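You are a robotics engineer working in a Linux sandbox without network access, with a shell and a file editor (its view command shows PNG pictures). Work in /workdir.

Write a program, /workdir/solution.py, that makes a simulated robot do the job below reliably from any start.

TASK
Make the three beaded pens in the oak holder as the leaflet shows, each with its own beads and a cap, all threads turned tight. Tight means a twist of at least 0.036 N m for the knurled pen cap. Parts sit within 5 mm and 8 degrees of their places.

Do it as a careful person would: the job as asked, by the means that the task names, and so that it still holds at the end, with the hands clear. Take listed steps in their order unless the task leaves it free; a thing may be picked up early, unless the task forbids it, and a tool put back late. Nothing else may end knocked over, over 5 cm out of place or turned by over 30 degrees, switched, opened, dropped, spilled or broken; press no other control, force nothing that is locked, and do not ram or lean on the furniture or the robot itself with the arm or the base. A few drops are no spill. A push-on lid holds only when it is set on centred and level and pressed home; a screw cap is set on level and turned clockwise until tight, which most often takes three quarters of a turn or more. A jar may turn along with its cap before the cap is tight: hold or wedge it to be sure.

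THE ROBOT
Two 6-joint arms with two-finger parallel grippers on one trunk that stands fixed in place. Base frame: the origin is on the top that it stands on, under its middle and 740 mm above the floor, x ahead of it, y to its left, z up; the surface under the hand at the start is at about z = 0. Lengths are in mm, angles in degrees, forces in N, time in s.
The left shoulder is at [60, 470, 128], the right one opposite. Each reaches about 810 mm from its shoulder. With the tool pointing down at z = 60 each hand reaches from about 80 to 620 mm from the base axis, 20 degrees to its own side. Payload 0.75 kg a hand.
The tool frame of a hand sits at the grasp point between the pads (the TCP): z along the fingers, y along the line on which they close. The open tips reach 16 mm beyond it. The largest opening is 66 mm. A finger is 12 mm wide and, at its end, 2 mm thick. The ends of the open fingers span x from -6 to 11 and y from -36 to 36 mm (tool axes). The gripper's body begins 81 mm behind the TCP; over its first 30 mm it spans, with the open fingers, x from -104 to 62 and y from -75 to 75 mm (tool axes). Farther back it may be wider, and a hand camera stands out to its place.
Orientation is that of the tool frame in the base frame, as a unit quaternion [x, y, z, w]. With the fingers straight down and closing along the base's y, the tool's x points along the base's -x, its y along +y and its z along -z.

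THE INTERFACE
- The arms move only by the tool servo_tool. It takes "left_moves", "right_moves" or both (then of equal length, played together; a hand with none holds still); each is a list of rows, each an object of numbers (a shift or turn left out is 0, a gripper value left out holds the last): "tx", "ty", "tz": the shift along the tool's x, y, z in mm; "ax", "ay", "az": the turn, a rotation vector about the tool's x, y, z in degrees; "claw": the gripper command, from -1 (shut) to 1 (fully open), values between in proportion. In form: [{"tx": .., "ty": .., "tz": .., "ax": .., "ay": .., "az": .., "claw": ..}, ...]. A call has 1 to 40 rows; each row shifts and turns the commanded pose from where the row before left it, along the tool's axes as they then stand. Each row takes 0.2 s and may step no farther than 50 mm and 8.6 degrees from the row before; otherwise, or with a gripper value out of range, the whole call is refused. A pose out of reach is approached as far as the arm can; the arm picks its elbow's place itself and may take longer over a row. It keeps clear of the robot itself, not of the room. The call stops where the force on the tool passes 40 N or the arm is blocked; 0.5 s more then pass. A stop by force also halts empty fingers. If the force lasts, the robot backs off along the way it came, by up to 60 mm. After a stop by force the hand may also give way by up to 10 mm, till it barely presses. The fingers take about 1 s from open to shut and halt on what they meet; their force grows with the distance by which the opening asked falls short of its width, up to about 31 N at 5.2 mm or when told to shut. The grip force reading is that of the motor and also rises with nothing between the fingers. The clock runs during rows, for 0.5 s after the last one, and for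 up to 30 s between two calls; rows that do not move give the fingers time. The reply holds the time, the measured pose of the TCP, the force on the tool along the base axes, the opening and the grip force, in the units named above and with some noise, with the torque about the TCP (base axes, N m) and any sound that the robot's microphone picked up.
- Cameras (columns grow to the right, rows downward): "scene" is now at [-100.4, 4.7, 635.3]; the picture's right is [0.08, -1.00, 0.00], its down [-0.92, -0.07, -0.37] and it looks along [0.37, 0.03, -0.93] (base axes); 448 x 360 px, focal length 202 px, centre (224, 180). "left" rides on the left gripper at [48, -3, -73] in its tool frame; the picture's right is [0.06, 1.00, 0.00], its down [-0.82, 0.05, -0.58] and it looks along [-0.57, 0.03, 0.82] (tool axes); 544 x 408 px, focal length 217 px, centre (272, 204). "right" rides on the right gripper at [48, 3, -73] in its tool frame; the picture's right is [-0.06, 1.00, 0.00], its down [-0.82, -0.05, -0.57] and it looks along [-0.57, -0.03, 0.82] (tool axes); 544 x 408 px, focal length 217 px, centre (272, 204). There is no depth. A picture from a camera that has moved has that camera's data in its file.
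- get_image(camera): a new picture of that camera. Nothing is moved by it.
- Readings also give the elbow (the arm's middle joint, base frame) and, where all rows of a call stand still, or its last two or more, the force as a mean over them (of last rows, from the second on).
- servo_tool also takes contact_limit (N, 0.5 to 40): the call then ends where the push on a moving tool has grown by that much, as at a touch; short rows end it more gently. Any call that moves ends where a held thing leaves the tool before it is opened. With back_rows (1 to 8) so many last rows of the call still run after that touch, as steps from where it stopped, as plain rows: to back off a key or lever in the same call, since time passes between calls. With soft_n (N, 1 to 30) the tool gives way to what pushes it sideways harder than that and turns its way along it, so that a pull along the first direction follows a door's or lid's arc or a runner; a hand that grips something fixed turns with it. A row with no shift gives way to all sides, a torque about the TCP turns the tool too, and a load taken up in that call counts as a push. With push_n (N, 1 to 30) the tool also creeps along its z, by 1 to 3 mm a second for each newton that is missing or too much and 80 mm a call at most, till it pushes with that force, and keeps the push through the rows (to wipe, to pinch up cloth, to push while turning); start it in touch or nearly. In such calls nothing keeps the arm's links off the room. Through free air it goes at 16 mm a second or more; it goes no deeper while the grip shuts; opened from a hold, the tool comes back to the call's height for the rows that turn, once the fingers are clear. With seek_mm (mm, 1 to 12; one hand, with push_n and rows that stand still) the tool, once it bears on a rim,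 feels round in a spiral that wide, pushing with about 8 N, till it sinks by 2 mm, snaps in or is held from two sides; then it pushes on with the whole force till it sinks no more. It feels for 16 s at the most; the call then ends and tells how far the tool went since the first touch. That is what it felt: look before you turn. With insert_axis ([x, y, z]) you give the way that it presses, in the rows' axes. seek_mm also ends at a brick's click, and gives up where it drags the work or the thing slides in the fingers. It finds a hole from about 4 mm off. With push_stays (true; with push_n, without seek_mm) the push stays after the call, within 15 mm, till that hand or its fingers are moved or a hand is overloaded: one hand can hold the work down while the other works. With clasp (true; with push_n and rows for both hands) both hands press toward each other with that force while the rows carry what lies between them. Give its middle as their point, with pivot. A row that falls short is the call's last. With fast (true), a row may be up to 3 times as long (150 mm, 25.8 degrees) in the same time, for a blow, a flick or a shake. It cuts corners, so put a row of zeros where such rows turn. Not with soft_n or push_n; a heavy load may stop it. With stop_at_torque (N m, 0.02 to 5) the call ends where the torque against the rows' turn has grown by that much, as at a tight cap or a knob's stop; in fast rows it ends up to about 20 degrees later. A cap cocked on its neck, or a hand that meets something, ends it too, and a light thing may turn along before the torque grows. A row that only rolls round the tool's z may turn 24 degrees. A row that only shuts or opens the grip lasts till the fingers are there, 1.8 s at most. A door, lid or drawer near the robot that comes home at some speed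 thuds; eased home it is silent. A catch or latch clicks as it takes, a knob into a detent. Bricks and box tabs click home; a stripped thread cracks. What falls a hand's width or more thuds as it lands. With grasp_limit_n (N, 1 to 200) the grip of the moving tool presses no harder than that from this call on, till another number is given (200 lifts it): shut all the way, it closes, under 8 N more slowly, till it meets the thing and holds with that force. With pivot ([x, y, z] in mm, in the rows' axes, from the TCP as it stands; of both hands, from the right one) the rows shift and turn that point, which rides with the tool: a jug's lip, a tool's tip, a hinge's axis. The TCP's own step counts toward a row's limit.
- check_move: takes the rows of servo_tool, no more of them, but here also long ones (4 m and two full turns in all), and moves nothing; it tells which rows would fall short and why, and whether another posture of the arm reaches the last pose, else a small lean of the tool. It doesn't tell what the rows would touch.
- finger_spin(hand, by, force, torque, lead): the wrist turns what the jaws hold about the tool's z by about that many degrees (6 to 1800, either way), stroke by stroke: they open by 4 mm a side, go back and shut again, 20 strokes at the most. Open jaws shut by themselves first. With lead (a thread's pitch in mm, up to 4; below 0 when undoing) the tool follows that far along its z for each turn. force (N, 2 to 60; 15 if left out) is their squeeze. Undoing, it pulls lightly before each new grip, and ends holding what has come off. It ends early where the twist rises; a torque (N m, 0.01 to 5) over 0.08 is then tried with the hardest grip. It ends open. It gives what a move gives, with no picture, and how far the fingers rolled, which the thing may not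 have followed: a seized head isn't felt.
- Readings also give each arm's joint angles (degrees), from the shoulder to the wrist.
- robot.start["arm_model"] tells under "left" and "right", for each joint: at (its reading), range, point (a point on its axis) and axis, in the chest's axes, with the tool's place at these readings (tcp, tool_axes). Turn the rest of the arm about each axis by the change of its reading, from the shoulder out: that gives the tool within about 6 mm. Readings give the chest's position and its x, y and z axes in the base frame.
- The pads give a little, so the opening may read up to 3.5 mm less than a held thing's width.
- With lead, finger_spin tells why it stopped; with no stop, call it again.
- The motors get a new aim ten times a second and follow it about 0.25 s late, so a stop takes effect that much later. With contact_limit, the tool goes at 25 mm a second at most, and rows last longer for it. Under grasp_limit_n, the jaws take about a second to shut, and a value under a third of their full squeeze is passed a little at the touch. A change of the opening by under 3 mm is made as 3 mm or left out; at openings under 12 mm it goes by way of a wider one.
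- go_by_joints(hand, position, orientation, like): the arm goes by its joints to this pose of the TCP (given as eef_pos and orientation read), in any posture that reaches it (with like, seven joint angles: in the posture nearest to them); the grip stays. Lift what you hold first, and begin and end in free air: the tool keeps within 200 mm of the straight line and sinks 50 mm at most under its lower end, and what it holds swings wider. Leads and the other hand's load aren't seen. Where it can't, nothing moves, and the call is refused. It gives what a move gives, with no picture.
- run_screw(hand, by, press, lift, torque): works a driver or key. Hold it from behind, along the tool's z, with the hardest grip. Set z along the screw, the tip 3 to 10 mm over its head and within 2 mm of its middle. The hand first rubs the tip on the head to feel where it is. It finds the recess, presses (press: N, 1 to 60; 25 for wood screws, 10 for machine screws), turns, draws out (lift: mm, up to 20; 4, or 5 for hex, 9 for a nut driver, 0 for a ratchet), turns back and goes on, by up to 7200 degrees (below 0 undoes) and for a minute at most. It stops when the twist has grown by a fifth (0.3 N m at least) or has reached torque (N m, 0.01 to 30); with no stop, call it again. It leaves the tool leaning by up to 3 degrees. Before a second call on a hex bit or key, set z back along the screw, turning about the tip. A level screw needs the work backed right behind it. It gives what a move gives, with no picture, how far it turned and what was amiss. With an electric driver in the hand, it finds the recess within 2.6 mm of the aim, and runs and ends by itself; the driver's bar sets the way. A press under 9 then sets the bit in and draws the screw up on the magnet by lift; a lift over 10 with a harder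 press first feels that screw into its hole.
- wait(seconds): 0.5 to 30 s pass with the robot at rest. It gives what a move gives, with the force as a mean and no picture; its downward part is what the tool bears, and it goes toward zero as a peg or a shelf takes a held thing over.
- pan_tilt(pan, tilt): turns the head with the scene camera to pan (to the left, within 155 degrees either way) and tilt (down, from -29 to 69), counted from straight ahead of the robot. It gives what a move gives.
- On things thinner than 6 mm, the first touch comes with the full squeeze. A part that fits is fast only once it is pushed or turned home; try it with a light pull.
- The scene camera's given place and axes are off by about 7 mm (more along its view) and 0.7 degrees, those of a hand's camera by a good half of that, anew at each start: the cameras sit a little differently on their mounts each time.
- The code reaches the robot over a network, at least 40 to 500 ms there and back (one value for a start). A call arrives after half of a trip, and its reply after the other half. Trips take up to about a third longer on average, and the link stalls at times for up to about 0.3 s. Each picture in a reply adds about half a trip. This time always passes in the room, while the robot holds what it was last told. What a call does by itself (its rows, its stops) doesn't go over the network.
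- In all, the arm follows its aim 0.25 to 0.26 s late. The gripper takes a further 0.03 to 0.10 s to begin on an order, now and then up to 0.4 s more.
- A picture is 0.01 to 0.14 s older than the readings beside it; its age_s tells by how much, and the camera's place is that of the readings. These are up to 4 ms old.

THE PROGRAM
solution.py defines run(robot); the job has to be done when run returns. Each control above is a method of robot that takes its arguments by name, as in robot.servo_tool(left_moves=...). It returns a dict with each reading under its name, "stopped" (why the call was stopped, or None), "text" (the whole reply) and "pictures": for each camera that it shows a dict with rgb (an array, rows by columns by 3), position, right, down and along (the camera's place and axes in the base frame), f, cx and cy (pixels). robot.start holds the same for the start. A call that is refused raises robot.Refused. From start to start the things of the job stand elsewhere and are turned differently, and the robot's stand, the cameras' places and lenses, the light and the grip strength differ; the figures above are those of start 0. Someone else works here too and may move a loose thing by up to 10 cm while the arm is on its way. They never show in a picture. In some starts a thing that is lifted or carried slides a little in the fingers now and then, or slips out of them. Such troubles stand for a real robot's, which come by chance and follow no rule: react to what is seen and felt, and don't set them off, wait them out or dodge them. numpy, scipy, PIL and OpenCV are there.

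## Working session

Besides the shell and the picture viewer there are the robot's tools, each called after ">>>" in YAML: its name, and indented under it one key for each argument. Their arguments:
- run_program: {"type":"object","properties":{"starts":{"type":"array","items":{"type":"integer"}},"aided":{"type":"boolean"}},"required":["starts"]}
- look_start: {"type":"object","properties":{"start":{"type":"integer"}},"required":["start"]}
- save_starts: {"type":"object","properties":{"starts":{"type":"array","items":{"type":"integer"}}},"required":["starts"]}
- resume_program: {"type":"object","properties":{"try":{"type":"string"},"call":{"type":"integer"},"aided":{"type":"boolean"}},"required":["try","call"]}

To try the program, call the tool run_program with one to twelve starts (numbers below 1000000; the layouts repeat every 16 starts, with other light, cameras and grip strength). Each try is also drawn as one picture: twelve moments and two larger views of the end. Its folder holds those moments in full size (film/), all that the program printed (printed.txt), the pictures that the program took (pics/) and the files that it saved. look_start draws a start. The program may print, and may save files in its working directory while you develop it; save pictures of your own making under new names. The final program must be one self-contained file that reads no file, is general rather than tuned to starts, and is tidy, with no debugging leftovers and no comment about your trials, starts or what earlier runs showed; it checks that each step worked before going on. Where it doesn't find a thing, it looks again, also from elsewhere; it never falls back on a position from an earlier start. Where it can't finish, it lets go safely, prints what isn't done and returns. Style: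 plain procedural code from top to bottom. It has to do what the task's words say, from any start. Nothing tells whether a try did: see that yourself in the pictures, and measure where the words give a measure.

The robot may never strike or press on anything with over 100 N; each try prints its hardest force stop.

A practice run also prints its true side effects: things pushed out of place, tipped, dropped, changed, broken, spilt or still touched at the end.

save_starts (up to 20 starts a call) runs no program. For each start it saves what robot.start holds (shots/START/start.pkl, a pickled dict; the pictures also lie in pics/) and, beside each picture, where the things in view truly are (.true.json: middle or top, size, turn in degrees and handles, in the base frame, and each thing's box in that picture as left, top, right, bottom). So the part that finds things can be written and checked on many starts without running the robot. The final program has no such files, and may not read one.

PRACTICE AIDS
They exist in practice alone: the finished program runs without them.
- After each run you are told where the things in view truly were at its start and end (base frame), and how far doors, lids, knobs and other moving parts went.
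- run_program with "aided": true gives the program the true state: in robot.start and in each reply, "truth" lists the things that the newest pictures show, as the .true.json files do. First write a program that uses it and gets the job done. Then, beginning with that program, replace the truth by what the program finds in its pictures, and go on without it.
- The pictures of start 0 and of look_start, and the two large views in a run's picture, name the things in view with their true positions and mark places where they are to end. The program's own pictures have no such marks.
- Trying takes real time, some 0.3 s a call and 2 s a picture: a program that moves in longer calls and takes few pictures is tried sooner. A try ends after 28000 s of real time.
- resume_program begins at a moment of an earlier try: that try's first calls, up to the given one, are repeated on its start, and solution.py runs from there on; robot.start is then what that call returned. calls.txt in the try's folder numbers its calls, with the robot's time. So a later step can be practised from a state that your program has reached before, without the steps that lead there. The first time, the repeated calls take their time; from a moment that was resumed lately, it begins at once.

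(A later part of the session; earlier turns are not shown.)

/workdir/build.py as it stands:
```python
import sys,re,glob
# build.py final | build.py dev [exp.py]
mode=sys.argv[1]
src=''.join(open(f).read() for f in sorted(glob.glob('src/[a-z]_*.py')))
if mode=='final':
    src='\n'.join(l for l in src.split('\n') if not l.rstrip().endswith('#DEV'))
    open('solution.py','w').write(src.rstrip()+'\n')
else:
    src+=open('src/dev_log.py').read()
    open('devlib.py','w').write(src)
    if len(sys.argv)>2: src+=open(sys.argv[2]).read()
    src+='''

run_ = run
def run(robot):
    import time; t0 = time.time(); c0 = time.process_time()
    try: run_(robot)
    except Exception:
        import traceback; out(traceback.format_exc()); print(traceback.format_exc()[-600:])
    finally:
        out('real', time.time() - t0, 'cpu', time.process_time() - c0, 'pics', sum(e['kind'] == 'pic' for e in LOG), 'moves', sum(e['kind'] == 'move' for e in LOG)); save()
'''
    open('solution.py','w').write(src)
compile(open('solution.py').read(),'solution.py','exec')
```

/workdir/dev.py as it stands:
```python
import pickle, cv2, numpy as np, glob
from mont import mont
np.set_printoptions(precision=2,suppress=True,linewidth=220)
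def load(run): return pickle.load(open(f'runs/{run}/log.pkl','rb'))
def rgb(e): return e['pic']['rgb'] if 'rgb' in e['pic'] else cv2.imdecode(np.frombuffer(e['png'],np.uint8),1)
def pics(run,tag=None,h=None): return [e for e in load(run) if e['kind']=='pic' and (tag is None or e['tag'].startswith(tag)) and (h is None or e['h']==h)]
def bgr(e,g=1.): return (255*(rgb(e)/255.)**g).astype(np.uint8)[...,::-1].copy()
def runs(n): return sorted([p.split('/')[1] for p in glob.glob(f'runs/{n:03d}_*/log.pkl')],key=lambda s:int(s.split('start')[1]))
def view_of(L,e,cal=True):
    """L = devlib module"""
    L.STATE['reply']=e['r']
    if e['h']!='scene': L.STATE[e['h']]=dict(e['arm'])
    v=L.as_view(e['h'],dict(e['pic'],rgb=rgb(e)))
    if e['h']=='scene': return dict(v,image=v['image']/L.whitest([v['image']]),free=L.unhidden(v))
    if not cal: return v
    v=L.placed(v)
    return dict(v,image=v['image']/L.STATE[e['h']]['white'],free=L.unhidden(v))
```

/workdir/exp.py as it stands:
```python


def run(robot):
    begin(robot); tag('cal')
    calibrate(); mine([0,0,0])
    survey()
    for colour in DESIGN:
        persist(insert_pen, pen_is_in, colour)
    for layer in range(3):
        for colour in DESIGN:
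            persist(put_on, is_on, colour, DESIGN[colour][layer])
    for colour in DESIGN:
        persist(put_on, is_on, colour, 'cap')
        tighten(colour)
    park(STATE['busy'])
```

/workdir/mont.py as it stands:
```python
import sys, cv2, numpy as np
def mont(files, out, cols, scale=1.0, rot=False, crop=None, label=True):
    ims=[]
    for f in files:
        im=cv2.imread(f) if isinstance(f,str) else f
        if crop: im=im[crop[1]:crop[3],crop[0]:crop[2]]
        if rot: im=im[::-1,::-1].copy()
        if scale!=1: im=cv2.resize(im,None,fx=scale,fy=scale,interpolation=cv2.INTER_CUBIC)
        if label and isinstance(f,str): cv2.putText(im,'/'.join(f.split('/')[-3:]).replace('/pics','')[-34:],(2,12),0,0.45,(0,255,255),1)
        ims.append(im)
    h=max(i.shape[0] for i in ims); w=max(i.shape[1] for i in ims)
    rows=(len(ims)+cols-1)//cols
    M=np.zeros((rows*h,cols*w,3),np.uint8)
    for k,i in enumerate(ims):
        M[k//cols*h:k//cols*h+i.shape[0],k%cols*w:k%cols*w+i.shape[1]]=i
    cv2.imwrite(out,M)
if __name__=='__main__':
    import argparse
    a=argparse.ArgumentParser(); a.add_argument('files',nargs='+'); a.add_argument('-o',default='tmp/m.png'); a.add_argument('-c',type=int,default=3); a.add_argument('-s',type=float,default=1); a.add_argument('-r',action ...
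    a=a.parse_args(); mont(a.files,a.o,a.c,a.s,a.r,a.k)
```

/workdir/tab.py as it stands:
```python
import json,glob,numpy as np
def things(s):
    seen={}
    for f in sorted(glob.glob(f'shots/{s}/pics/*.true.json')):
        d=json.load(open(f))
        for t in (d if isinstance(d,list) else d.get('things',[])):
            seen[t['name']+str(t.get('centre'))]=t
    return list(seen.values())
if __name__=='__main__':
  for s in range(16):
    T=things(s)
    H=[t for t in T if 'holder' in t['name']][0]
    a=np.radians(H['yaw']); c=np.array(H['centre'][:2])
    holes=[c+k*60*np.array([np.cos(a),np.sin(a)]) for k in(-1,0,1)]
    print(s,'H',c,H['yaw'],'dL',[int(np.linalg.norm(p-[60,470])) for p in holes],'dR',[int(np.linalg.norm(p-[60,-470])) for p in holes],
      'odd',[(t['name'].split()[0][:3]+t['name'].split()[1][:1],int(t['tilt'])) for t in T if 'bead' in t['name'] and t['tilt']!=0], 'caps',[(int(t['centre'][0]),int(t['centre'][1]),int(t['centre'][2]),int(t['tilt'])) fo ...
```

```bash
cd /workdir && python build.py dev exp.py && (SHOW=plan,tight,TROUBLE timeout 280 python mock.py 0 1 2 3 4 5 6 7 > tmp/mockA.txt 2>&1 & SHOW=plan,tight,TROUBLE timeout 280 python mock.py 8 9 10 11 12 13 14 15 > tmp/mockB.txt 2>&1; wait); cat tmp/mockA.txt tmp/mockB.txt | cut -c1-170 | grep -v "was found" | head -120
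```

```text
plan right lean 0.0 yaw -80.0 11 left [  39.7    40.98   82.     74.99   69.95 -118.33]
plan right lean 0.0 yaw -50.0 11 left [  52.78   23.49  115.79  118.37   39.26 -141.43]
plan right lean 0.0 yaw -10.0 11 left [  83.27   20.65  121.16 -125.73   38.46  146.95]
0 time 1192 {'pink': 4, 'teal': 4, 'purple': 4}
plan right lean 0.0 yaw 0.0 11 left [  74.66   26.62  109.84 -118.12   36.41  138.7 ]
plan left lean 0.0 yaw 80.00000000000003 11 right [ 79.16  54.34  55.61 -65.34  90.25 111.87]
plan left lean 0.0 yaw 90.00000000000001 11 right [ 76.98  60.68  42.97 -68.17  81.99 101.49]
1 time 1264 {'pink': 4, 'teal': 4, 'purple': 4}
plan right lean 0.0 yaw -59.99999999999999 11 left [  45.89   32.37   98.78   94.67   48.44 -125.39]
plan right lean 0.0 yaw -59.99999999999999 11 left [  51.91   26.81  109.49  104.3    44.98 -133.34]
plan right lean 0.0 yaw -50.0 11 left [  63.79   19.97  122.42  135.64   35.56 -152.38]
2 time 1231 {'pink': 4, 'teal': 4, 'purple': 4}
the left hand has no way to [121. 339.   8.]
TROUBLE the left hand has no way to [121. 339.   8.]
plan left lean 0.0 yaw 140.0 11 right [  41.66   37.64   88.54   87.8    51.63 -118.81]
plan left lean 0.0 yaw 120.00000000000001 11 right [  55.06   26.98  109.16  130.46   30.68 -145.06]
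plan left lean 0.0 yaw 90.00000000000001 11 right [  78.29   25.67  111.67 -127.21   33.21  144.1 ]
3 time 1198 {'pink': 4, 'teal': 4, 'purple': 4}
plan right lean -29.000000000000004 yaw -70.0 10 left [  38.14   35.66   87.07   79.07   43.92 -107.48]
plan left lean -8.0 yaw -180.0 11 right [  46.47   29.48  104.37  116.17   34.5  -135.32]
plan left lean 8.0 yaw -150.0 11 right [ 82.09  52.94  58.39 -67.76  83.63 110.5 ]
4 time 1180 {'pink': 4, 'teal': 4, 'purple': 4}
plan left lean 8.0 yaw -160.0 11 right [ 85.22  55.72  52.86 -63.27  96.   113.12]
plan right lean 0.0 yaw -80.0 11 left [  40.45   39.55   84.8    75.84   69.01 -119.59]
plan right lean 0.0 yaw -70.0 11 left [  41.51   44.28   75.51   78.68   60.86 -112.42]
5 time 1210 {'pink': 4, 'teal': 4, 'purple': 4}
plan right lean 8.0 yaw -140.0 11 left [ 80.48  48.92  66.35 -72.38  72.27 110.56]
plan right lean -8.0 yaw -50.0 10 left [ 72.53  31.53 100.41 -96.53  47.34 126.6 ]
plan left lean 0.0 yaw 90.00000000000001 11 right [ 74.73  56.51  51.29 -69.31  78.46 104.61]
6 time 1213 {'pink': 4, 'teal': 4, 'purple': 4}
plan right lean 0.0 yaw -50.0 11 left [  46.08   33.84   95.93  100.98   40.57 -124.95]
plan right lean 0.0 yaw -40.0 11 left [  57.46   28.67  105.93  132.09   28.39 -144.96]
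plan right lean 0.0 yaw -40.0 11 left [  65.85   27.51  108.15  148.36   25.41 -156.53]
7 time 1250 {'pink': 4, 'teal': 4, 'purple': 4}
plan left lean 0.0 yaw 149.99999999999997 11 right [  44.53   40.16   83.61   82.36   57.66 -116.49]
plan left lean 0.0 yaw 149.99999999999997 11 right [  49.37   33.25   97.09   89.6    53.34 -124.1 ]
plan left lean 0.0 yaw 140.0 11 right [  58.54   24.33  114.21  112.97   41.44 -138.53]
8 time 1325 {'pink': 4, 'teal': 4, 'purple': 4}
plan right lean 0.0 yaw -20.0 11 left [  80.02   30.17  103.04 -134.29   26.12  145.47]
plan right lean 0.0 yaw -40.0 11 left [  62.6    28.91  105.46  140.58   25.69 -150.45]
plan right lean 0.0 yaw -70.0 11 left [  45.46   40.12   83.69   82.83   56.9  -116.41]
9 time 1252 {'pink': 4, 'teal': 4, 'purple': 4}
plan left lean 0.0 yaw 160.00000000000003 11 right [  52.17   52.53   59.21   74.63   62.14 -103.34]
plan left lean 0.0 yaw 160.00000000000003 11 right [  53.51   41.12   81.72   81.31   58.64 -115.55]
plan left lean 0.0 yaw 130.0 11 right [  65.33   22.94  116.84  135.17   33.02 -150.36]
10 time 1201 {'pink': 4, 'teal': 4, 'purple': 4}
plan left lean 0.0 yaw 90.00000000000001 11 right [  79.31   35.18   93.33 -113.3    29.38  128.68]
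plan left lean 0.0 yaw 80.00000000000003 11 right [  77.58   31.59  100.3  -109.26   36.49  130.23]
plan left lean 0.0 yaw 140.0 11 right [  44.98   31.56  100.36   94.68   49.18 -126.32]
11 time 1202 {'pink': 4, 'teal': 4, 'purple': 4}
plan left lean 0.0 yaw 90.00000000000001 11 right [  77.53   28.5   106.26 -124.93   31.27  140.77]
plan left lean 0.0 yaw 120.00000000000001 11 right [  55.01   28.3   106.63  128.8    29.93 -143.18]
plan left lean 0.0 yaw 149.99999999999997 11 right [  39.43   42.43   79.15   78.76   62.26 -114.81]
12 time 1231 {'pink': 4, 'teal': 4, 'purple': 4}
plan left lean 8.0 yaw -140.0 11 right [ 81.71  57.15  50.   -69.85  75.99 102.97]
plan left lean 0.0 yaw 80.00000000000003 11 right [  66.61   33.18   97.21 -119.76   28.36  134.09]
plan left lean -14.999999999999998 yaw -180.0 11 right [  42.1    35.05   93.59  104.69   35.78 -124.83]
13 time 1168 {'pink': 4, 'teal': 4, 'purple': 4}
plan left lean 0.0 yaw 100.0 11 right [  81.05   27.57  108.03 -135.83   28.33  148.02]
plan left lean 0.0 yaw 90.00000000000001 11 right [  78.29   24.95  113.03 -127.99   33.61  145.03]
plan left lean 0.0 yaw 80.00000000000003 11 right [  74.83   23.19  116.37 -121.45   38.05  143.05]
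14 time 1166 {'pink': 4, 'teal': 4, 'purple': 4}
plan left lean 8.0 yaw -150.0 11 right [ 80.14  52.45  59.35 -68.45  81.77 110.27]
plan left lean -8.0 yaw -180.0 11 right [  45.2    32.69   98.17  110.74   34.18 -129.79]
plan left lean -29.000000000000004 yaw 130.0 7 right [  43.33   34.36   89.51   92.37   22.9  -106.68]
15 time 1146 {'pink': 4, 'teal': 4, 'purple': 4}
```

>>> run_program:
  starts: [0,1,3,4,13,15]
  aided: true

```text
start 0: the program ran to its end; ended at 2564 s after 1342 calls; force stops 0; side effects: none; picture: runs/030_start0/film.png
truly, at the start (base frame, mm): oak pen holder middle [284.0, -17.0, 23.0], turned -175.0 degrees; pink pen blank middle [363.0, 225.0, 82.0], turned -94.0 degrees; purple round bead middle [323.0, -270.0, 16.0], turned 143.0 degrees; white cube bead middle [396.0, -215.0, 16.0], turned -116.0 degrees; orange faceted bead middle [182.0, -293.0, 16.0], turned 152.0 degrees; teal pen blank middle [370.0, 345.0, 82.0], turned -94.0 degrees; yellow cube bead middle [422.0, -310.0, 16.0], turned -155.0 degrees; black round bead middle [377.0, -176.0, 16.0], turned -142.0 degrees; purple pen blank middle [367.0, 285.0, 82.0], turned -94.0 degrees; pink round bead middle [258.0, -182.0, 16.0], turned 67.0 degrees; blue cube bead middle [264.0, -127.0, 16.0], turned 49.0 degrees; brown round bead middle [305.0, -196.0, 16.0], turned -90.0 degrees; bead board middle [305.0, -224.0, 7.0], turned -90.0 degrees; brown round bead middle [375.0, -252.0, 16.0], turned -90.0 degrees; brown round bead middle [235.0, -251.0, 16.0], turned -90.0 degrees; pen blank board middle [307.0, 289.0, 23.0], turned -94.0 degrees
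truly, at the end (base frame, mm): oak pen holder middle [301.0, -8.0, 23.0], turned -168.0 degrees; pink pen blank middle [150.0, 364.0, 12.0], turned -100.0 degrees; white cube bead middle [192.0, 366.0, 17.0], turned -177.0 degrees; teal pen blank middle [300.0, -8.0, 74.0], turned -28.0 degrees; yellow cube bead middle [299.0, -8.0, 98.0], turned 5.0 degrees; red faceted bead middle [299.0, -8.0, 114.0], turned -135.0 degrees; black round bead middle [298.0, -9.0, 130.0], turned 162.0 degrees; purple pen blank middle [243.0, -21.0, 74.0], turned -97.0 degrees; green faceted bead middle [243.0, -22.0, 98.0], turned 176.0 degrees; pink round bead middle [243.0, -22.0, 114.0], turned -64.0 degrees; blue cube bead middle [243.0, -22.0, 130.0], turned -35.0 degrees; knurled pen cap middle [220.0, -76.0, 7.0], turned -37.0 degrees; beaded pen leaflet middle [563.0, -59.0, 133.0], turned -88.0 degrees; pen blank board middle [306.0, 289.0, 23.0], turned -94.0 degrees; brown round bead middle [305.0, -197.0, 16.0], turned -90.0 degrees; brown round bead middle [375.0, -252.0, 16.0], turned -90.0 degrees
the cap part does not go onto the rod
the left arm was stopped: stopped in row 6 (left hand): the held thing left the tool; the commanded pose is now the measured one
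the cap part does not go onto the rod
the cap part does not go onto the rod
the cap part does not go onto the rod
the cap part does not go onto the rod
Traceback (most recent call last):
  File "solution.py", line 1582, in run
    try: run_(robot)
         ~~~~^^^^^^^
  File "solution.py", line 1574, in run
    persist(put_on, is_on, colour, 'cap')
    ~~~~~~~^^^^^^^^^^^^^^^^^^^^^^^^^^^^^^
  File "solution.py", line 1516, in persist
    raise Trouble('gave up after six tries')
<run_path>.Trouble: gave up after six tries

start 1: the program ran to its end; ended at 1391 s after 750 calls; force stops 1, the hardest at 40 N; side effects: bp pen pink is still touched; picture: runs/030_start1/film.png
truly, at the start (base frame, mm): oak pen holder middle [346.0, 15.0, 23.0], turned 55.0 degrees; pink pen blank middle [375.0, 210.0, 82.0], turned -94.0 degrees; purple round bead middle [263.0, -190.0, 16.0], turned 166.0 degrees; white cube bead middle [429.0, -154.0, 16.0], turned -153.0 degrees; orange faceted bead middle [130.0, -335.0, 8.0], turned -58.0 degrees; teal pen blank middle [383.0, 329.0, 82.0], turned -94.0 degrees; yellow cube bead middle [414.0, -241.0, 16.0], turned -12.0 degrees; red faceted bead middle [198.0, -307.0, 16.0], turned -158.0 degrees; black round bead middle [367.0, -127.0, 16.0], turned -100.0 degrees; purple pen blank middle [379.0, 270.0, 82.0], turned -94.0 degrees; green faceted bead middle [174.0, -383.0, 8.0], turned -176.0 degrees; pink round bead middle [283.0, -281.0, 16.0], turned 62.0 degrees; blue cube bead middle [415.0, -281.0, 16.0], turned 12.0 degrees; knurled pen cap middle [197.0, 250.0, 16.0], turned -50.0 degrees; knurled pen cap middle [177.0, 298.0, 7.0], turned -83.0 degrees; pen blank board middle [319.0, 273.0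, 23.0], turned -94.0 degrees
truly, at the end (base frame, mm): oak pen holder middle [347.0, 15.0, 23.0], turned 56.0 degrees; pink pen blank middle [313.0, -34.0, 80.0], turned 78.0 degrees; purple round bead middle [314.0, -33.0, 104.0], turned -98.0 degrees; white cube bead middle [314.0, -33.0, 120.0], turned 24.0 degrees; orange faceted bead middle [314.0, -33.0, 136.0], turned -122.0 degrees; teal pen blank middle [347.0, 14.0, 74.0], turned -102.0 degrees; yellow cube bead middle [347.0, 14.0, 98.0], turned 22.0 degrees; red faceted bead middle [347.0, 14.0, 114.0], turned -100.0 degrees; black round bead middle [347.0, 14.0, 130.0], turned -120.0 degrees; purple pen blank middle [381.0, 64.0, 74.0], turned -50.0 degrees; green faceted bead middle [381.0, 64.0, 98.0], turned 90.0 degrees; pink round bead middle [381.0, 64.0, 114.0], turned 115.0 degrees; blue cube bead middle [382.0, 64.0, 130.0], turned 121.0 degrees; knurled pen cap middle [313.0, -32.0, 152.0], turned 137.0 degrees; bead board middle [302.0, -230.0, 7.0], turned -89.0 degrees; beaded pen leaflet middle [570.0, 25.0, 133.0], turned -90.0 degrees
the left arm was stopped: stopped in row 6 (left hand): the force on the tool passed its limit at 40 N (the readings are from after the stop); the commanded pose is now the measured one
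, in park
    travel(hand, joints_for(hand, SHOULDER[hand] + [270, -35 * SIDE[hand], 140], grip_axes(180)), width)
    ~~~~~~^^^^^^^^^^^^^^^^^^^^^^^^^^^^^^^^^^^^^^^^^^^^^^^^^^^^^^^^^^^^^^^^^^^^^^^^^^^^^^^^^^^^^^^^^^^^^^
  File "solution.py", line 321, in travel
    drive(hand, max(routes)[2], width)
    ~~~~~^^^^^^^^^^^^^^^^^^^^^^^^^^^^^
  File "solution.py", line 194, in drive
    follow(hand, aims, width)
    ~~~~~~^^^^^^^^^^^^^^^^^^^
  File "solution.py", line 179, in follow
    raise Trouble('the %s arm fell short of its aim' % hand)
<run_path>.Trouble: the right arm fell short of its aim

start 3: the program ran to its end; ended at 1969 s after 1068 calls; force stops 0; side effects: none; picture: runs/030_start3/film.png
truly, at the start (base frame, mm): oak pen holder middle [321.0, 45.0, 23.0], turned 169.0 degrees; pink pen blank middle [360.0, 243.0, 82.0], turned -84.0 degrees; purple round bead middle [242.0, -133.0, 16.0], turned -162.0 degrees; white cube bead middle [248.0, -314.0, 16.0], turned 16.0 degrees; orange faceted bead middle [184.0, -370.0, 8.0], turned 62.0 degrees; teal pen blank middle [348.0, 362.0, 82.0], turned -84.0 degrees; yellow cube bead middle [411.0, -265.0, 16.0], turned 22.0 degrees; red faceted bead middle [130.0, -317.0, 8.0], turned -24.0 degrees; black round bead middle [376.0, -121.0, 16.0], turned -15.0 degrees; purple pen blank middle [354.0, 302.0, 82.0], turned -84.0 degrees; green faceted bead middle [164.0, -150.0, 16.0], turned 16.0 degrees; pink round bead middle [296.0, -349.0, 8.0], turned 165.0 degrees; blue cube bead middle [392.0, -208.0, 16.0], turned 12.0 degrees; knurled pen cap middle [121.0, 339.0, 7.0], turned 96.0 degrees; brown round bead middle [279.0, -184.0, 16.0], turned -84.0 degrees; brown round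 bead middle [354.0, -232.0, 16.0], turned -84.0 degrees
truly, at the end (base frame, mm): oak pen holder middle [333.0, 51.0, 23.0], turned 170.0 degrees; pink pen blank middle [392.0, 42.0, 74.0], turned -6.0 degrees; purple round bead middle [392.0, 43.0, 98.0], turned 16.0 degrees; white cube bead middle [392.0, 43.0, 114.0], turned -151.0 degrees; orange faceted bead middle [392.0, 43.0, 130.0], turned -155.0 degrees; teal pen blank middle [157.0, 330.0, 13.0], turned -110.0 degrees; yellow cube bead middle [182.0, 323.0, 16.0], turned -17.0 degrees; red faceted bead middle [198.0, 319.0, 18.0], turned 66.0 degrees; black round bead middle [213.0, 315.0, 19.0], turned 81.0 degrees; purple pen blank middle [273.0, 62.0, 74.0], turned -130.0 degrees; green faceted bead middle [272.0, 62.0, 98.0], turned 51.0 degrees; pink round bead middle [272.0, 62.0, 114.0], turned -48.0 degrees; blue cube bead middle [271.0, 63.0, 130.0], turned 54.0 degrees; knurled pen cap middle [115.0, 366.0, 7.0], turned -101.0 degrees; knurled pen cap middle [392.0, 43.0, 146.0], turned 104.0 degrees; brown round bead middle [279.0, -185.0, 16.0], turned -84.0 degrees
the left hand has no way to [121. 336.  11.]
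the left hand has no way to [122. 336.  14.]
the left arm fell short of its aim
the cap part does not go onto the rod
the left arm was stopped: stopped in row 26 (left hand): the held thing left the tool; the commanded pose is now the measured one
the left arm fell short of its aim
the left arm fell short of its aim
Traceback (most recent call last):
  File "solution.py", line 1582, in run
    try: run_(robot)
         ~~~~^^^^^^^
  File "solution.py", line 1574, in run
    persist(put_on, is_on, colour, 'cap')
    ~~~~~~~^^^^^^^^^^^^^^^^^^^^^^^^^^^^^^
  File "solution.py", line 1516, in persist
    raise Trouble('gave up after six tries')
<run_path>.Trouble: gave up after six tries

start 4: the program ran to its end; ended at 1650 s after 862 calls; force stops 5, the hardest at 40 N; side effects: none; picture: runs/030_start4/film.png
truly, at the start (base frame, mm): oak pen holder middle [380.0, 21.0, 23.0], turned 155.0 degrees; pink pen blank middle [422.0, 208.0, 82.0], turned -88.0 degrees; purple round bead middle [407.0, -222.0, 16.0], turned -78.0 degrees; white cube bead middle [451.0, -255.0, 16.0], turned 59.0 degrees; orange faceted bead middle [233.0, -278.0, 16.0], turned 1.0 degrees; teal pen blank middle [418.0, 328.0, 82.0], turned -88.0 degrees; yellow cube bead middle [456.0, -174.0, 16.0], turned -64.0 degrees; black round bead middle [505.0, -141.0, 8.0], turned 76.0 degrees; purple pen blank middle [420.0, 268.0, 82.0], turned -88.0 degrees; pink round bead middle [315.0, -314.0, 16.0], turned 46.0 degrees; knurled pen cap middle [255.0, 305.0, 16.0], turned 176.0 degrees; brown round bead middle [345.0, -202.0, 16.0], turned -90.0 degrees; bead board middle [345.0, -230.0, 7.0], turned -90.0 degrees; brown round bead middle [275.0, -257.0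, 16.0], turned -90.0 degrees; pen blank board middle [360.0, 265.0, 23.0], turned -88.0 degrees; beaded pen leaflet middle [618.0, 4.0, 133.0], turned -89.0 degrees
truly, at the end (base frame, mm): oak pen holder middle [380.0, 21.0, 23.0], turned 155.0 degrees; pink pen blank middle [434.0, -4.0, 74.0], turned 134.0 degrees; purple round bead middle [435.0, -4.0, 98.0], turned 55.0 degrees; white cube bead middle [434.0, -5.0, 114.0], turned 170.0 degrees; orange faceted bead middle [434.0, -5.0, 130.0], turned -90.0 degrees; teal pen blank middle [380.0, 20.0, 74.0], turned -4.0 degrees; yellow cube bead middle [379.0, 20.0, 98.0], turned -81.0 degrees; red faceted bead middle [380.0, 20.0, 114.0], turned 129.0 degrees; black round bead middle [380.0, 21.0, 130.0], turned 85.0 degrees; purple pen blank middle [325.0, 46.0, 74.0], turned -136.0 degrees; green faceted bead middle [325.0, 46.0, 98.0], turned -90.0 degrees; pink round bead middle [325.0, 45.0, 114.0], turned 116.0 degrees; knurled pen cap middle [95.0, 226.0, 8.0], turned 65.0 degrees; knurled pen cap middle [161.0, 229.0, 8.0], turned 165.0 degrees; knurled pen cap middle [255.0, 305.0, 16.0], turned 176.0 degrees; yellow tie-dyed t-shirt middle [306.0, 571.0, 34.0], its own corners (two of the hem, then the upper outer ends) [[385.0, 579.0, 2.0], [314.0, 568.0, 1.0], [257.0, 669.0, 1.0], [360.0, 495.0, 1.0]], the middle of its top edge [218.0, 595.0, 8.0], 20% lying open
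the right arm was stopped: stopped in row 6 (right hand): the force on the tool passed its limit at 40 N (the readings are from after the stop); the commanded pose is now the measured one
the right arm was stopped: stopped in row 6 (right hand): the force on the tool passed its limit at 40 N (the readings are from after the stop); the commanded pose is now the measured one
the right arm was stopped: stopped in row 6 (right hand): the force on the tool passed its limit at 40 N (the readings are from after the stop); the commanded pose is now the measured one
the right hand does not get to its place
the right arm was stopped: stopped in row 6 (right hand): the force on the tool passed its limit at 40 N (the readings are from after the stop); the commanded pose is now the measured one
the right arm was stopped: stopped in row 6 (right hand): the force on the tool passed its limit at 40 N (the readings are from after the stop); the commanded pose is now the measured one
Traceback (most recent call last):
  File "solution.py", line 1582, in run
    try: run_(robot)
         ~~~~^^^^^^^
  File "solution.py", line 1572, in run
    persist(put_on, is_on, colour, DESIGN[colour][layer])
    ~~~~~~~^^^^^^^^^^^^^^^^^^^^^^^^^^^^^^^^^^^^^^^^^^^^^^
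  File "solution.py", line 1516, in persist
    raise Trouble('gave up after six tries')
<run_path>.Trouble: gave up after six tries

start 13: the program ran to its end; ended at 2525 s after 1273 calls; force stops 0; side effects: none; picture: runs/030_start13/film.png
truly, at the start (base frame, mm): oak pen holder middle [383.0, 60.0, 23.0], turned -36.0 degrees; pink pen blank middle [405.0, 220.0, 82.0], turned -90.0 degrees; purple round bead middle [448.0, -83.0, 9.0], turned 18.0 degrees; teal pen blank middle [405.0, 340.0, 82.0], turned -90.0 degrees; yellow cube bead middle [338.0, -107.0, 8.0], turned -7.0 degrees; black round bead middle [364.0, -262.0, 16.0], turned -118.0 degrees; purple pen blank middle [405.0, 280.0, 82.0], turned -90.0 degrees; green faceted bead middle [235.0, -360.0, 8.0], turned -153.0 degrees; pink round bead middle [397.0, -375.0, 8.0], turned -81.0 degrees; knurled pen cap middle [250.0, 290.0, 16.0], turned -71.0 degrees; brown round bead middle [345.0, -202.0, 16.0], turned -90.0 degrees; bead board middle [345.0, -230.0, 7.0], turned -90.0 degrees; brown round bead middle [275.0, -257.0, 16.0], turned -90.0 degrees; brown round bead middle [415.0, -257.0, 16.0], turned -90.0 degrees; pen blank board middle [345.0, 280.0, 23.0], turned -90.0 degrees; beaded pen leaflet middle [612.0, 29.0, 133.0], turned -87.0 degrees
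truly, at the end (base frame, mm): oak pen holder middle [384.0, 60.0, 23.0], turned -36.0 degrees; pink pen blank middle [335.0, 96.0, 74.0], turned -49.0 degrees; purple round bead middle [336.0, 96.0, 98.0], turned 41.0 degrees; white cube bead middle [336.0, 96.0, 114.0], turned -76.0 degrees; orange faceted bead middle [336.0, 96.0, 130.0], turned -14.0 degrees; yellow cube bead middle [383.0, 60.0, 98.0], turned 153.0 degrees; black round bead middle [383.0, 60.0, 130.0], turned 105.0 degrees; green faceted bead middle [431.0, 23.0, 98.0], turned -66.0 degrees; pink round bead middle [431.0, 22.0, 114.0], turned 180.0 degrees; blue cube bead middle [431.0, 22.0, 130.0], turned -134.0 degrees; knurled pen cap middle [431.0, 22.0, 146.0], turned -164.0 degrees; knurled pen cap middle [383.0, 60.0, 146.0], turned 68.0 degrees; yellow tie-dyed t-shirt middle [306.0, 571.0, 34.0], its own corners (two of the hem, then the upper outer ends) [[385.0, 579.0, 2.0], [314.0, 568.0, 1.0], [257.0, 669.0, 1.0], [360.0, 495.0, 1.0]], the middle of its top edge [218.0, 595.0, 8.0], 20% lying open; pen blank board middle [344.0, 280.0, 23.0], turned -90.0 degrees; brown round bead middle [275.0, -257.0, 16.0], turned -90.0 degrees; brown round bead middle [415.0, -257.0, 16.0], turned -90.0 degrees
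no green part was found

start 15: the program ran to its end; ended at 2224 s after 1194 calls; force stops 0; side effects: none; picture: runs/030_start15/film.png
truly, at the start (base frame, mm): oak pen holder middle [403.0, 31.0, 23.0], turned -10.0 degrees; pink pen blank middle [405.0, 270.0, 82.0], turned -90.0 degrees; purple round bead middle [310.0, -225.0, 16.0], turned -57.0 degrees; white cube bead middle [470.0, -187.0, 16.0], turned -129.0 degrees; teal pen blank middle [405.0, 390.0, 82.0], turned -90.0 degrees; black round bead middle [506.0, -93.0, 8.0], turned 80.0 degrees; purple pen blank middle [405.0, 330.0, 82.0], turned -90.0 degrees; green faceted bead middle [274.0, -323.0, 8.0], turned -35.0 degrees; pink round bead middle [258.0, -76.0, 16.0], turned 179.0 degrees; blue cube bead middle [307.0, -83.0, 16.0], turned -109.0 degrees; knurled pen cap middle [230.0, 375.0, 16.0], turned -52.0 degrees; knurled pen cap middle [259.0, 423.0, 16.0], turned 116.0 degrees; brown round bead middle [345.0, -152.0, 16.0], turned -90.0 degrees; bead board middle [345.0, -180.0, 7.0], turned -90.0 degrees; brown round bead middle [415.0, -207.0, 16.0], turned -90.0 degrees; brown round bead middle [275.0, -207.0, 16.0], turned -90.0 degrees
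truly, at the end (base frame, mm): oak pen holder middle [404.0, 31.0, 23.0], turned -9.0 degrees; yellow cube bead middle [405.0, 31.0, 98.0], turned 172.0 degrees; red faceted bead middle [405.0, 30.0, 114.0], turned 110.0 degrees; black round bead middle [405.0, 30.0, 130.0], turned 16.0 degrees; green faceted bead middle [462.0, 22.0, 98.0], turned 131.0 degrees; pink round bead middle [462.0, 22.0, 114.0], turned -53.0 degrees; blue cube bead middle [462.0, 22.0, 130.0], turned 47.0 degrees; knurled pen cap middle [462.0, 22.0, 146.0], turned 155.0 degrees; knurled pen cap middle [405.0, 31.0, 146.0], turned 75.0 degrees; pen blank board middle [344.0, 330.0, 23.0], turned -90.0 degrees; yellow tie-dyed t-shirt middle [306.0, 621.0, 34.0], its own corners (two of the hem, then the upper outer ends) [[386.0, 629.0, 2.0], [314.0, 618.0, 1.0], [257.0, 719.0, 1.0], [361.0, 545.0, 1.0]], the middle of its top edge [218.0, 645.0, 8.0], 20% lying open; brown round bead middle [276.0, -207.0, 16.0], turned -90.0 degrees; brown round bead middle [415.0, -207.0, 16.0], turned -90.0 degrees; bead board middle [345.0, -180.0, 7.0], turned -90.0 degrees; brown round bead middle [345.0, -152.0, 16.0], turned -90.0 degrees
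```

```bash
cd /workdir && for s in 0 1 3 4 13 15; do tail -1 runs/030_start$s/out.txt; done; for s in 0 1 3 13 15; do echo "== $s"; grep -E "peck cap|TROUBLE|THREADED cap|plan " runs/030_start$s/out.txt | cut -c1-190 | head -30; done
```

```text
2562.8 real 1397.47 cpu 99.66 pics 541 moves 786
1391.3 real 931.62 cpu 41.84 pics 224 moves 511
1968.8 real 1272.74 cpu 80.2 pics 361 moves 692
1649.4 real 749.85 cpu 69.24 pics 277 moves 566
2524.9 real 2117.48 cpu 54.64 pics 312 moves 948
2224.0 real 1984.53 cpu 44.45 pics 286 moves 895
== 0
1015.4 peck cap yaw -100.0 lean 28.67 aside 4.5 sunk 7.04 height 157.85 below rim 0.0
1043.5 peck cap yaw -110.0 lean 28.67 aside 0.0 sunk 11.75 height 153.57 below rim 4.28
1053.4 THREADED cap 0.51 0.34 [  4.7   0.6 146. ] ('err', array([128.58,  64.41, 139.  ]), 90)
1192.4 peck cap yaw -110.0 lean 28.82 aside 4.5 sunk 9.31 height 155.27 below rim 0.0
1216.4 peck cap yaw -100.0 lean 28.82 aside 0.0 sunk 6.56 height 158.36 below rim 0.0
1341.7 TROUBLE the cap part does not go onto the rod
1366.9 THREADED cap 0.29 0.33 [ -3.9  -5.2 146. ] ('err', array([136.27,  74.92, 139.  ]), 90)
1645.3 TROUBLE the cap part does not go onto the rod
1674.1 THREADED cap 0.12 0.85 [  5.6  -5.6 146. ] ('err', array([145.84,  74.84, 139.  ]), 90)
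1947.1 TROUBLE the cap part does not go onto the rod
1973.6 THREADED cap 0.31 0.44 [  1.   -4.7 146. ] ('err', array([140.82,  75.64, 139.  ]), 90)
2238.4 TROUBLE the cap part does not go onto the rod
2263.3 THREADED cap 0.27 0.44 [  0.5  -5.6 146. ] ('err', array([140.13,  74.66, 139.  ]), 90)
2536.9 TROUBLE the cap part does not go onto the rod
2562.8 THREADED cap 0.28 0.44 [  0.3  -5.6 146. ] ('err', array([140.44,  74.76, 139.  ]), 90)
== 1
 916.1 TROUBLE the left arm was stopped: stopped in row 6 (left hand): the force on the tool passed its limit at 40 N (the readings are from after the stop); the commanded pose is now the me
 924.2 THREADED cap 0.44 0.46 [  3.   -4.7 146. ] ('err', array([ 136.65, -337.35,  139.  ]), 90)
1077.9 peck cap yaw -20.0 lean 28.81 aside 4.5 sunk 6.51 height 158.1 below rim 0.0
1100.2 peck cap yaw -10.0 lean 28.81 aside 0.0 sunk 8.69 height 155.81 below rim 2.29
1108.1 THREADED cap 0.85 0.96 [  1.2  -3.3 146. ] ('err', array([ 0.96, -1.55, -2.  ]), 1)
1110.7 plan right lean 8.0 yaw -120.0 11 left [ 83.18  57.24  49.56 -64.98  94.29 118.26]
== 3
 968.6 peck cap yaw -120.0 lean 28.97 aside 4.5 sunk 7.33 height 156.47 below rim 0.0
 990.6 peck cap yaw -120.0 lean 28.97 aside 0.0 sunk 10.11 height 154.1 below rim 2.37
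 998.5 THREADED cap 0.82 0.98 [  2.2   0.7 146. ] ('err', array([ 0.38, -0.09, -2.  ]), 1)
1000.9 plan left lean 0.0 yaw 150.0 11 right [  38.81   42.83   77.84   79.66   64.02 -112.86]
1288.5 TROUBLE the left hand has no way to [121. 336.  11.]
1301.2 THREADED cap 0.68 0.63 [ -3.7  -2.1 146. ] ('err', array([-63.55,   8.76,   0.  ]), 1)
1386.2 TROUBLE the left hand has no way to [122. 336.  14.]
1398.4 THREADED cap 0.68 0.63 [ -2.5  -2.6 146. ] ('err', array([-63.25,   9.02,   0.  ]), 1)
1487.6 TROUBLE the left arm fell short of its aim
1498.9 THREADED cap 0.68 0.65 [ -2.9  -2.7 146. ] ('err', array([-63.55,   8.81,   0.  ]), 1)
1630.5 peck cap yaw -100.0 lean 29.0 aside 4.5 sunk 4.91 height 159.27 below rim 0.0
1651.5 peck cap yaw -100.0 lean 29.0 aside 0.0 sunk 5.61 height 158.88 below rim 0.38
1753.0 TROUBLE the cap part does not go onto the rod
1773.2 THREADED cap 0.39 0.2 [  2.7  -3.7 146. ] ('err', array([-56.47,   4.01,   0.  ]), 1)
1859.6 TROUBLE the left arm fell short of its aim
1870.5 THREADED cap 0.32 0.32 [  3.1  -5.1 146. ] ('err', array([-56.3 ,   2.37,   0.  ]), 1)
1957.8 TROUBLE the left arm fell short of its aim
1968.8 THREADED cap 0.38 0.24 [  2.8  -3.6 146. ] ('err', array([-56.66,   3.92,   0.  ]), 1)
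== 13
 540.8 TROUBLE no green part was found
1243.4 peck cap yaw -90.0 lean 29.07 aside 4.5 sunk 6.94 height 157.25 below rim 0.0
1266.5 peck cap yaw -100.0 lean 29.07 aside 0.0 sunk 9.41 height 154.78 below rim 2.47
1275.2 THREADED cap 0.85 0.98 [  2.4  -2.2 146. ] ('err', array([-0.69, -0.67, -2.  ]), 1)
1277.8 plan left lean 8.0 yaw -140.0 11 right [ 82.23  56.93  50.09 -69.98  75.74 105.05]
1672.9 peck cap yaw -130.0 lean 28.62 aside 4.5 sunk 6.37 height 158.15 below rim 0.0
1703.9 peck cap yaw -120.0 lean 28.62 aside 0.0 sunk 11.97 height 152.66 below rim 5.49
1727.9 peck cap yaw -120.0 lean 28.62 aside 0.0 sunk 13.33 height 150.9 below rim 7.25
1756.5 peck cap yaw -130.0 lean 28.62 aside 0.0 sunk 8.7 height 155.14 below rim 3.01
1766.9 THREADED cap 0.94 0.97 [  1.7  -2.3 146. ] ('err', array([ 0.31, -0.21, -2.  ]), 1)
1770.3 plan left lean 0.0 yaw 80.0 11 right [  67.29   33.06   97.14 -119.19   28.24  135.43]
2161.9 peck cap yaw 0.0 lean 29.02 aside 4.5 sunk 6.96 height 157.24 below rim 0.0
2184.6 peck cap yaw 0.0 lean 29.02 aside 0.0 sunk 9.88 height 154.71 below rim 2.53
2193.7 THREADED cap 0.84 0.95 [  2.   -3.5 146. ] ('err', array([-0.26, -0.28, -2.  ]), 1)
2206.3 plan left lean -15.0 yaw 160.0 10 right [  42.63   34.49   94.35  105.88   34.7  -124.41]
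== 15
 947.5 peck cap yaw 0.0 lean 29.44 aside 4.5 sunk 6.52 height 156.82 below rim 0.0
 971.2 peck cap yaw 20.0 lean 29.44 aside 0.0 sunk 9.54 height 154.59 below rim 2.23
 978.8 THREADED cap 0.89 1.0 [  1.9  -0.8 146. ] ('err', array([-0.01,  0.71, -2.  ]), 1)
 990.1 plan left lean 0.0 yaw 90.0 11 right [ 80.78  52.06  60.19 -68.71  80.21 110.3 ]
1334.3 peck cap yaw -100.0 lean 29.22 aside 4.5 sunk 6.62 height 157.12 below rim 0.0
1354.6 peck cap yaw -100.0 lean 29.22 aside 0.0 sunk 8.73 height 154.64 below rim 2.48
1362.2 THREADED cap 0.92 0.97 [  1.7  -2.  146. ] ('err', array([ 0.62, -0.9 , -2.  ]), 1)
1364.3 plan left lean -8.0 yaw -180.0 11 right [  42.34   35.28   93.21   96.02   41.86 -122.56]
1739.5 peck cap yaw -10.0 lean 28.86 aside 4.5 sunk 7.08 height 157.13 below rim 0.0
1766.0 peck cap yaw -10.0 lean 28.86 aside 0.0 sunk 10.69 height 154.63 below rim 2.51
1773.8 THREADED cap 0.74 0.99 [  0.4  -0.8 146. ] ('err', array([ 0.65, -1.71, -2.  ]), 1)
1786.2 plan left lean -29.0 yaw 130.0 6 right [  43.61   33.89   90.45   92.89   21.33 -108.01]
```

```bash
cd /workdir && awk '$1>965 && $1<1225' runs/030_start0/out.txt | grep -v "peaks\|found \|rod terms" | cut -c1-230 | head -90; cat v.py
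```

```text
 969.2 examine cap [ 82.   211.55   5.6 ] clear 0.75 colour 1.0 [0.06 0.25 0.97] 0.25 [0. 0. 1.] ('err', array([ 2.06, -1.67, -2.4 ]), 0)
 969.2 rival 0.56 0.93
 974.5 hover [ 0.8 -2.2  0. ] 0.93 1.0 grip [  0. 123.  29.]
 979.5 arrive 2 [ 0.23 -0.04 -0.13]
 981.3 grip cap 13.1
 997.0 top bead [ -0.3  -0.8 130. ] 0.87 0.98 rod [ -0.   -0.4 142.6] 3.11 ('err', array([-0.31, -0.23, 68.6 ]), 0)
 997.0    in hand [ 7.44  0.31 12.38] 0.88 0.79
 997.0    in hand [ 7.44  0.32 12.38] 0.89 0.81
 997.0    in hand [ 7.34  0.31 12.36] 0.83 0.81
1010.7 arrive 6 [ 0.45 -0.25  0.25]
1012.2    dip 8 6.75 [ 0.45  0.36 -6.75]
1013.8    dip 12 6.92 [ 1.53 -0.76 -6.92]
1015.4    dip 16 7.04 [ 1.71 -1.46 -7.04]
1015.4 peck cap yaw -100.0 lean 28.67 aside 4.5 sunk 7.04 height 157.85 below rim 0.0
1015.4      truth [('pink pen blank', [344.0, -13.0, 74.0], 55.0, 1)] ('err', array([0.68, 5.53, 0.5 ]), 1)
1025.5 top bead [ -0.1  -0.5 130. ] 0.86 0.98 rod [  0.1  -0.2 143. ] 3.01 ('err', array([-0.21, -0.03, 69.  ]), 0)
1025.5    in hand [ 7.62 -0.18 12.49] 0.87 0.77
1025.5    in hand [-1.76 -0.26  7.41] 0.63 1.0
1025.5    in hand [-1.7  -0.37  7.42] 0.6 1.0
1037.3 arrive 5 [-0.44 -0.1   0.08]
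1038.8    dip 8 6.21 [ 0.64 -0.49 -6.21]
1040.4    dip 12 11.01 [  0.34  -0.28 -11.01]
1041.9    dip 16 11.52 [  0.73  -0.78 -11.52]
1043.5    dip 20 11.75 [  0.1   -1.78 -11.75]
1043.5 peck cap yaw -110.0 lean 28.67 aside 0.0 sunk 11.75 height 153.57 below rim 4.28
1043.5      truth [('pink pen blank', [344.0, -13.0, 74.0], 55.0, 1)] ('err', array([1.  , 4.22, 1.2 ]), 1)
1053.4 THREADED cap 0.51 0.34 [  4.7   0.6 146. ] ('err', array([128.58,  64.41, 139.  ]), 90)
1134.1 find holder [0.17 0.39 0.05] 77.0
1154.8 examine cap [228.55 398.15  18.8 ] clear 0.73 colour 0.99 [0.25 0.73 0.64] 0.27 [0. 0. 1.] ('err', array([ 1.06, -0.64,  2.8 ]), 0)
1154.8 rival 0.41 0.91
1160.9 hover [0.5 0.6 0. ] 0.92 1.0 grip [  0.  161.8  29. ]
1163.8 arrive 1 [ 0.63 -0.61 -0.18]
1165.5 grip cap 12.7
1178.0 top bead [ -0.6  -0.4 130. ] 0.87 0.99 rod [ -0.4  -0.9 142.2] 3.08 ('err', array([-0.54, -0.28, 68.2 ]), 0)
1178.0    in hand [-5.1  -3.    5.62] 0.53 0.97
1178.0    in hand [-4.02 -1.11  6.21] 0.43 0.99
1178.0    in hand [ 3.5  -2.77 10.28] 0.53 0.83
1187.7 arrive 4 [ 0.33 -0.03 -0.28]
1189.2    dip 8 7.78 [ 0.61 -0.31 -7.78]
1190.8    dip 12 9.0 [ 0.29 -1.01 -9.  ]
1192.4    dip 16 9.31 [ 0.97 -2.12 -9.31]
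1192.4 peck cap yaw -110.0 lean 28.82 aside 4.5 sunk 9.31 height 155.27 below rim 0.0
1192.4      truth [('pink pen blank', [344.0, -12.0, 74.0], 55.0, 0)] ('err', array([-0.14,  0.63,  2.93]), 2)
1202.2 top bead [ -0.5   0.  130. ] 0.84 1.0 rod [ -0.1  -0.2 142.6] 3.07 ('err', array([-0.24,  0.42, 68.6 ]), 0)
1202.2    in hand [ 5.5  -2.33 11.34] 0.74 0.69
1202.2    in hand [ 3.67 -3.18 10.37] 0.65 0.69
1202.2    in hand [ 3.49  2.54 10.27] 0.65 0.79
1211.7 arrive 4 [-0.17  0.03 -1.05]
1213.3    dip 8 6.34 [ 1.11 -0.58 -6.34]
1214.8    dip 12 6.66 [ 0.7  -1.48 -6.66]
1216.4    dip 16 6.56 [ 0.79 -2.18 -6.56]
1216.4 peck cap yaw -100.0 lean 28.82 aside 0.0 sunk 6.56 height 158.36 below rim 0.0
1216.4      truth [('pink pen blank', [344.0, -13.0, 74.0], 54.0, 1)] ('err', array([-0.37,  1.03,  3.02]), 1)
import sys
from dev import *
import argparse
a=argparse.ArgumentParser(); a.add_argument('run'); a.add_argument('-t',nargs='*'); a.add_argument('-H'); a.add_argument('-c',type=int,default=3); a.add_argument('-s',type=float,default=1); a.add_argument('-k',type=int,nargs=4); a.add_argument('-i',type=int,nargs='*'); a.add_argument('-g',type=float,default=1.); a.add_argument('-n',type=int,nargs=2)
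a=a.parse_args()
P=[(i,e) for i,e in enumerate(pics(a.run)) if (not a.t or any(e['tag'].startswith(t) for t in a.t)) and (not a.H or e['h']==a.H) and (not a.i or i in a.i)]
if a.n: P=P[a.n[0]:a.n[1]]
ims=[]
for i,e in P:
    im=bgr(e,a.g)
    if e['h']!='scene': im=im[::-1,::-1].copy()
    if a.k: im=im[a.k[1]:a.k[3],a.k[0]:a.k[2]]
    im=cv2.resize(im,None,fx=a.s,fy=a.s,interpolation=cv2.INTER_CUBIC)
    cv2.putText(im,f"{i} {e['h'][0]} {e['tag']}",(2,12),0,.45,(0,255,255)); ims.append(im)
mont(ims,'tmp/m.png',a.c)
```

```bash
cd /workdir && python v.py 030_start0 -t "rod pink cap" "peck cap" -c 4 -g .8 -k 150 30 400 300 -s 1.6 -n 0 16; cat dev.py
```

```text
import pickle, cv2, numpy as np, glob
from mont import mont
np.set_printoptions(precision=2,suppress=True,linewidth=220)
def load(run): return pickle.load(open(f'runs/{run}/log.pkl','rb'))
def rgb(e): return e['pic']['rgb'] if 'rgb' in e['pic'] else cv2.imdecode(np.frombuffer(e['png'],np.uint8),1)
def pics(run,tag=None,h=None): return [e for e in load(run) if e['kind']=='pic' and (tag is None or e['tag'].startswith(tag)) and (h is None or e['h']==h)]
def bgr(e,g=1.): return (255*(rgb(e)/255.)**g).astype(np.uint8)[...,::-1].copy()
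def runs(n): return sorted([p.split('/')[1] for p in glob.glob(f'runs/{n:03d}_*/log.pkl')],key=lambda s:int(s.split('start')[1]))
def view_of(L,e,cal=True):
    """L = devlib module"""
    L.STATE['reply']=e['r']
    if e['h']!='scene': L.STATE[e['h']]=dict(e['arm'])
    v=L.as_view(e['h'],dict(e['pic'],rgb=rgb(e)))
    if e['h']=='scene': return dict(v,image=v['image']/L.whitest([v['image']]),free=L.unhidden(v))
    if not cal: return v
    v=L.placed(v)
    return dict(v,image=v['image']/L.STATE[e['h']]['white'],free=L.unhidden(v))
```

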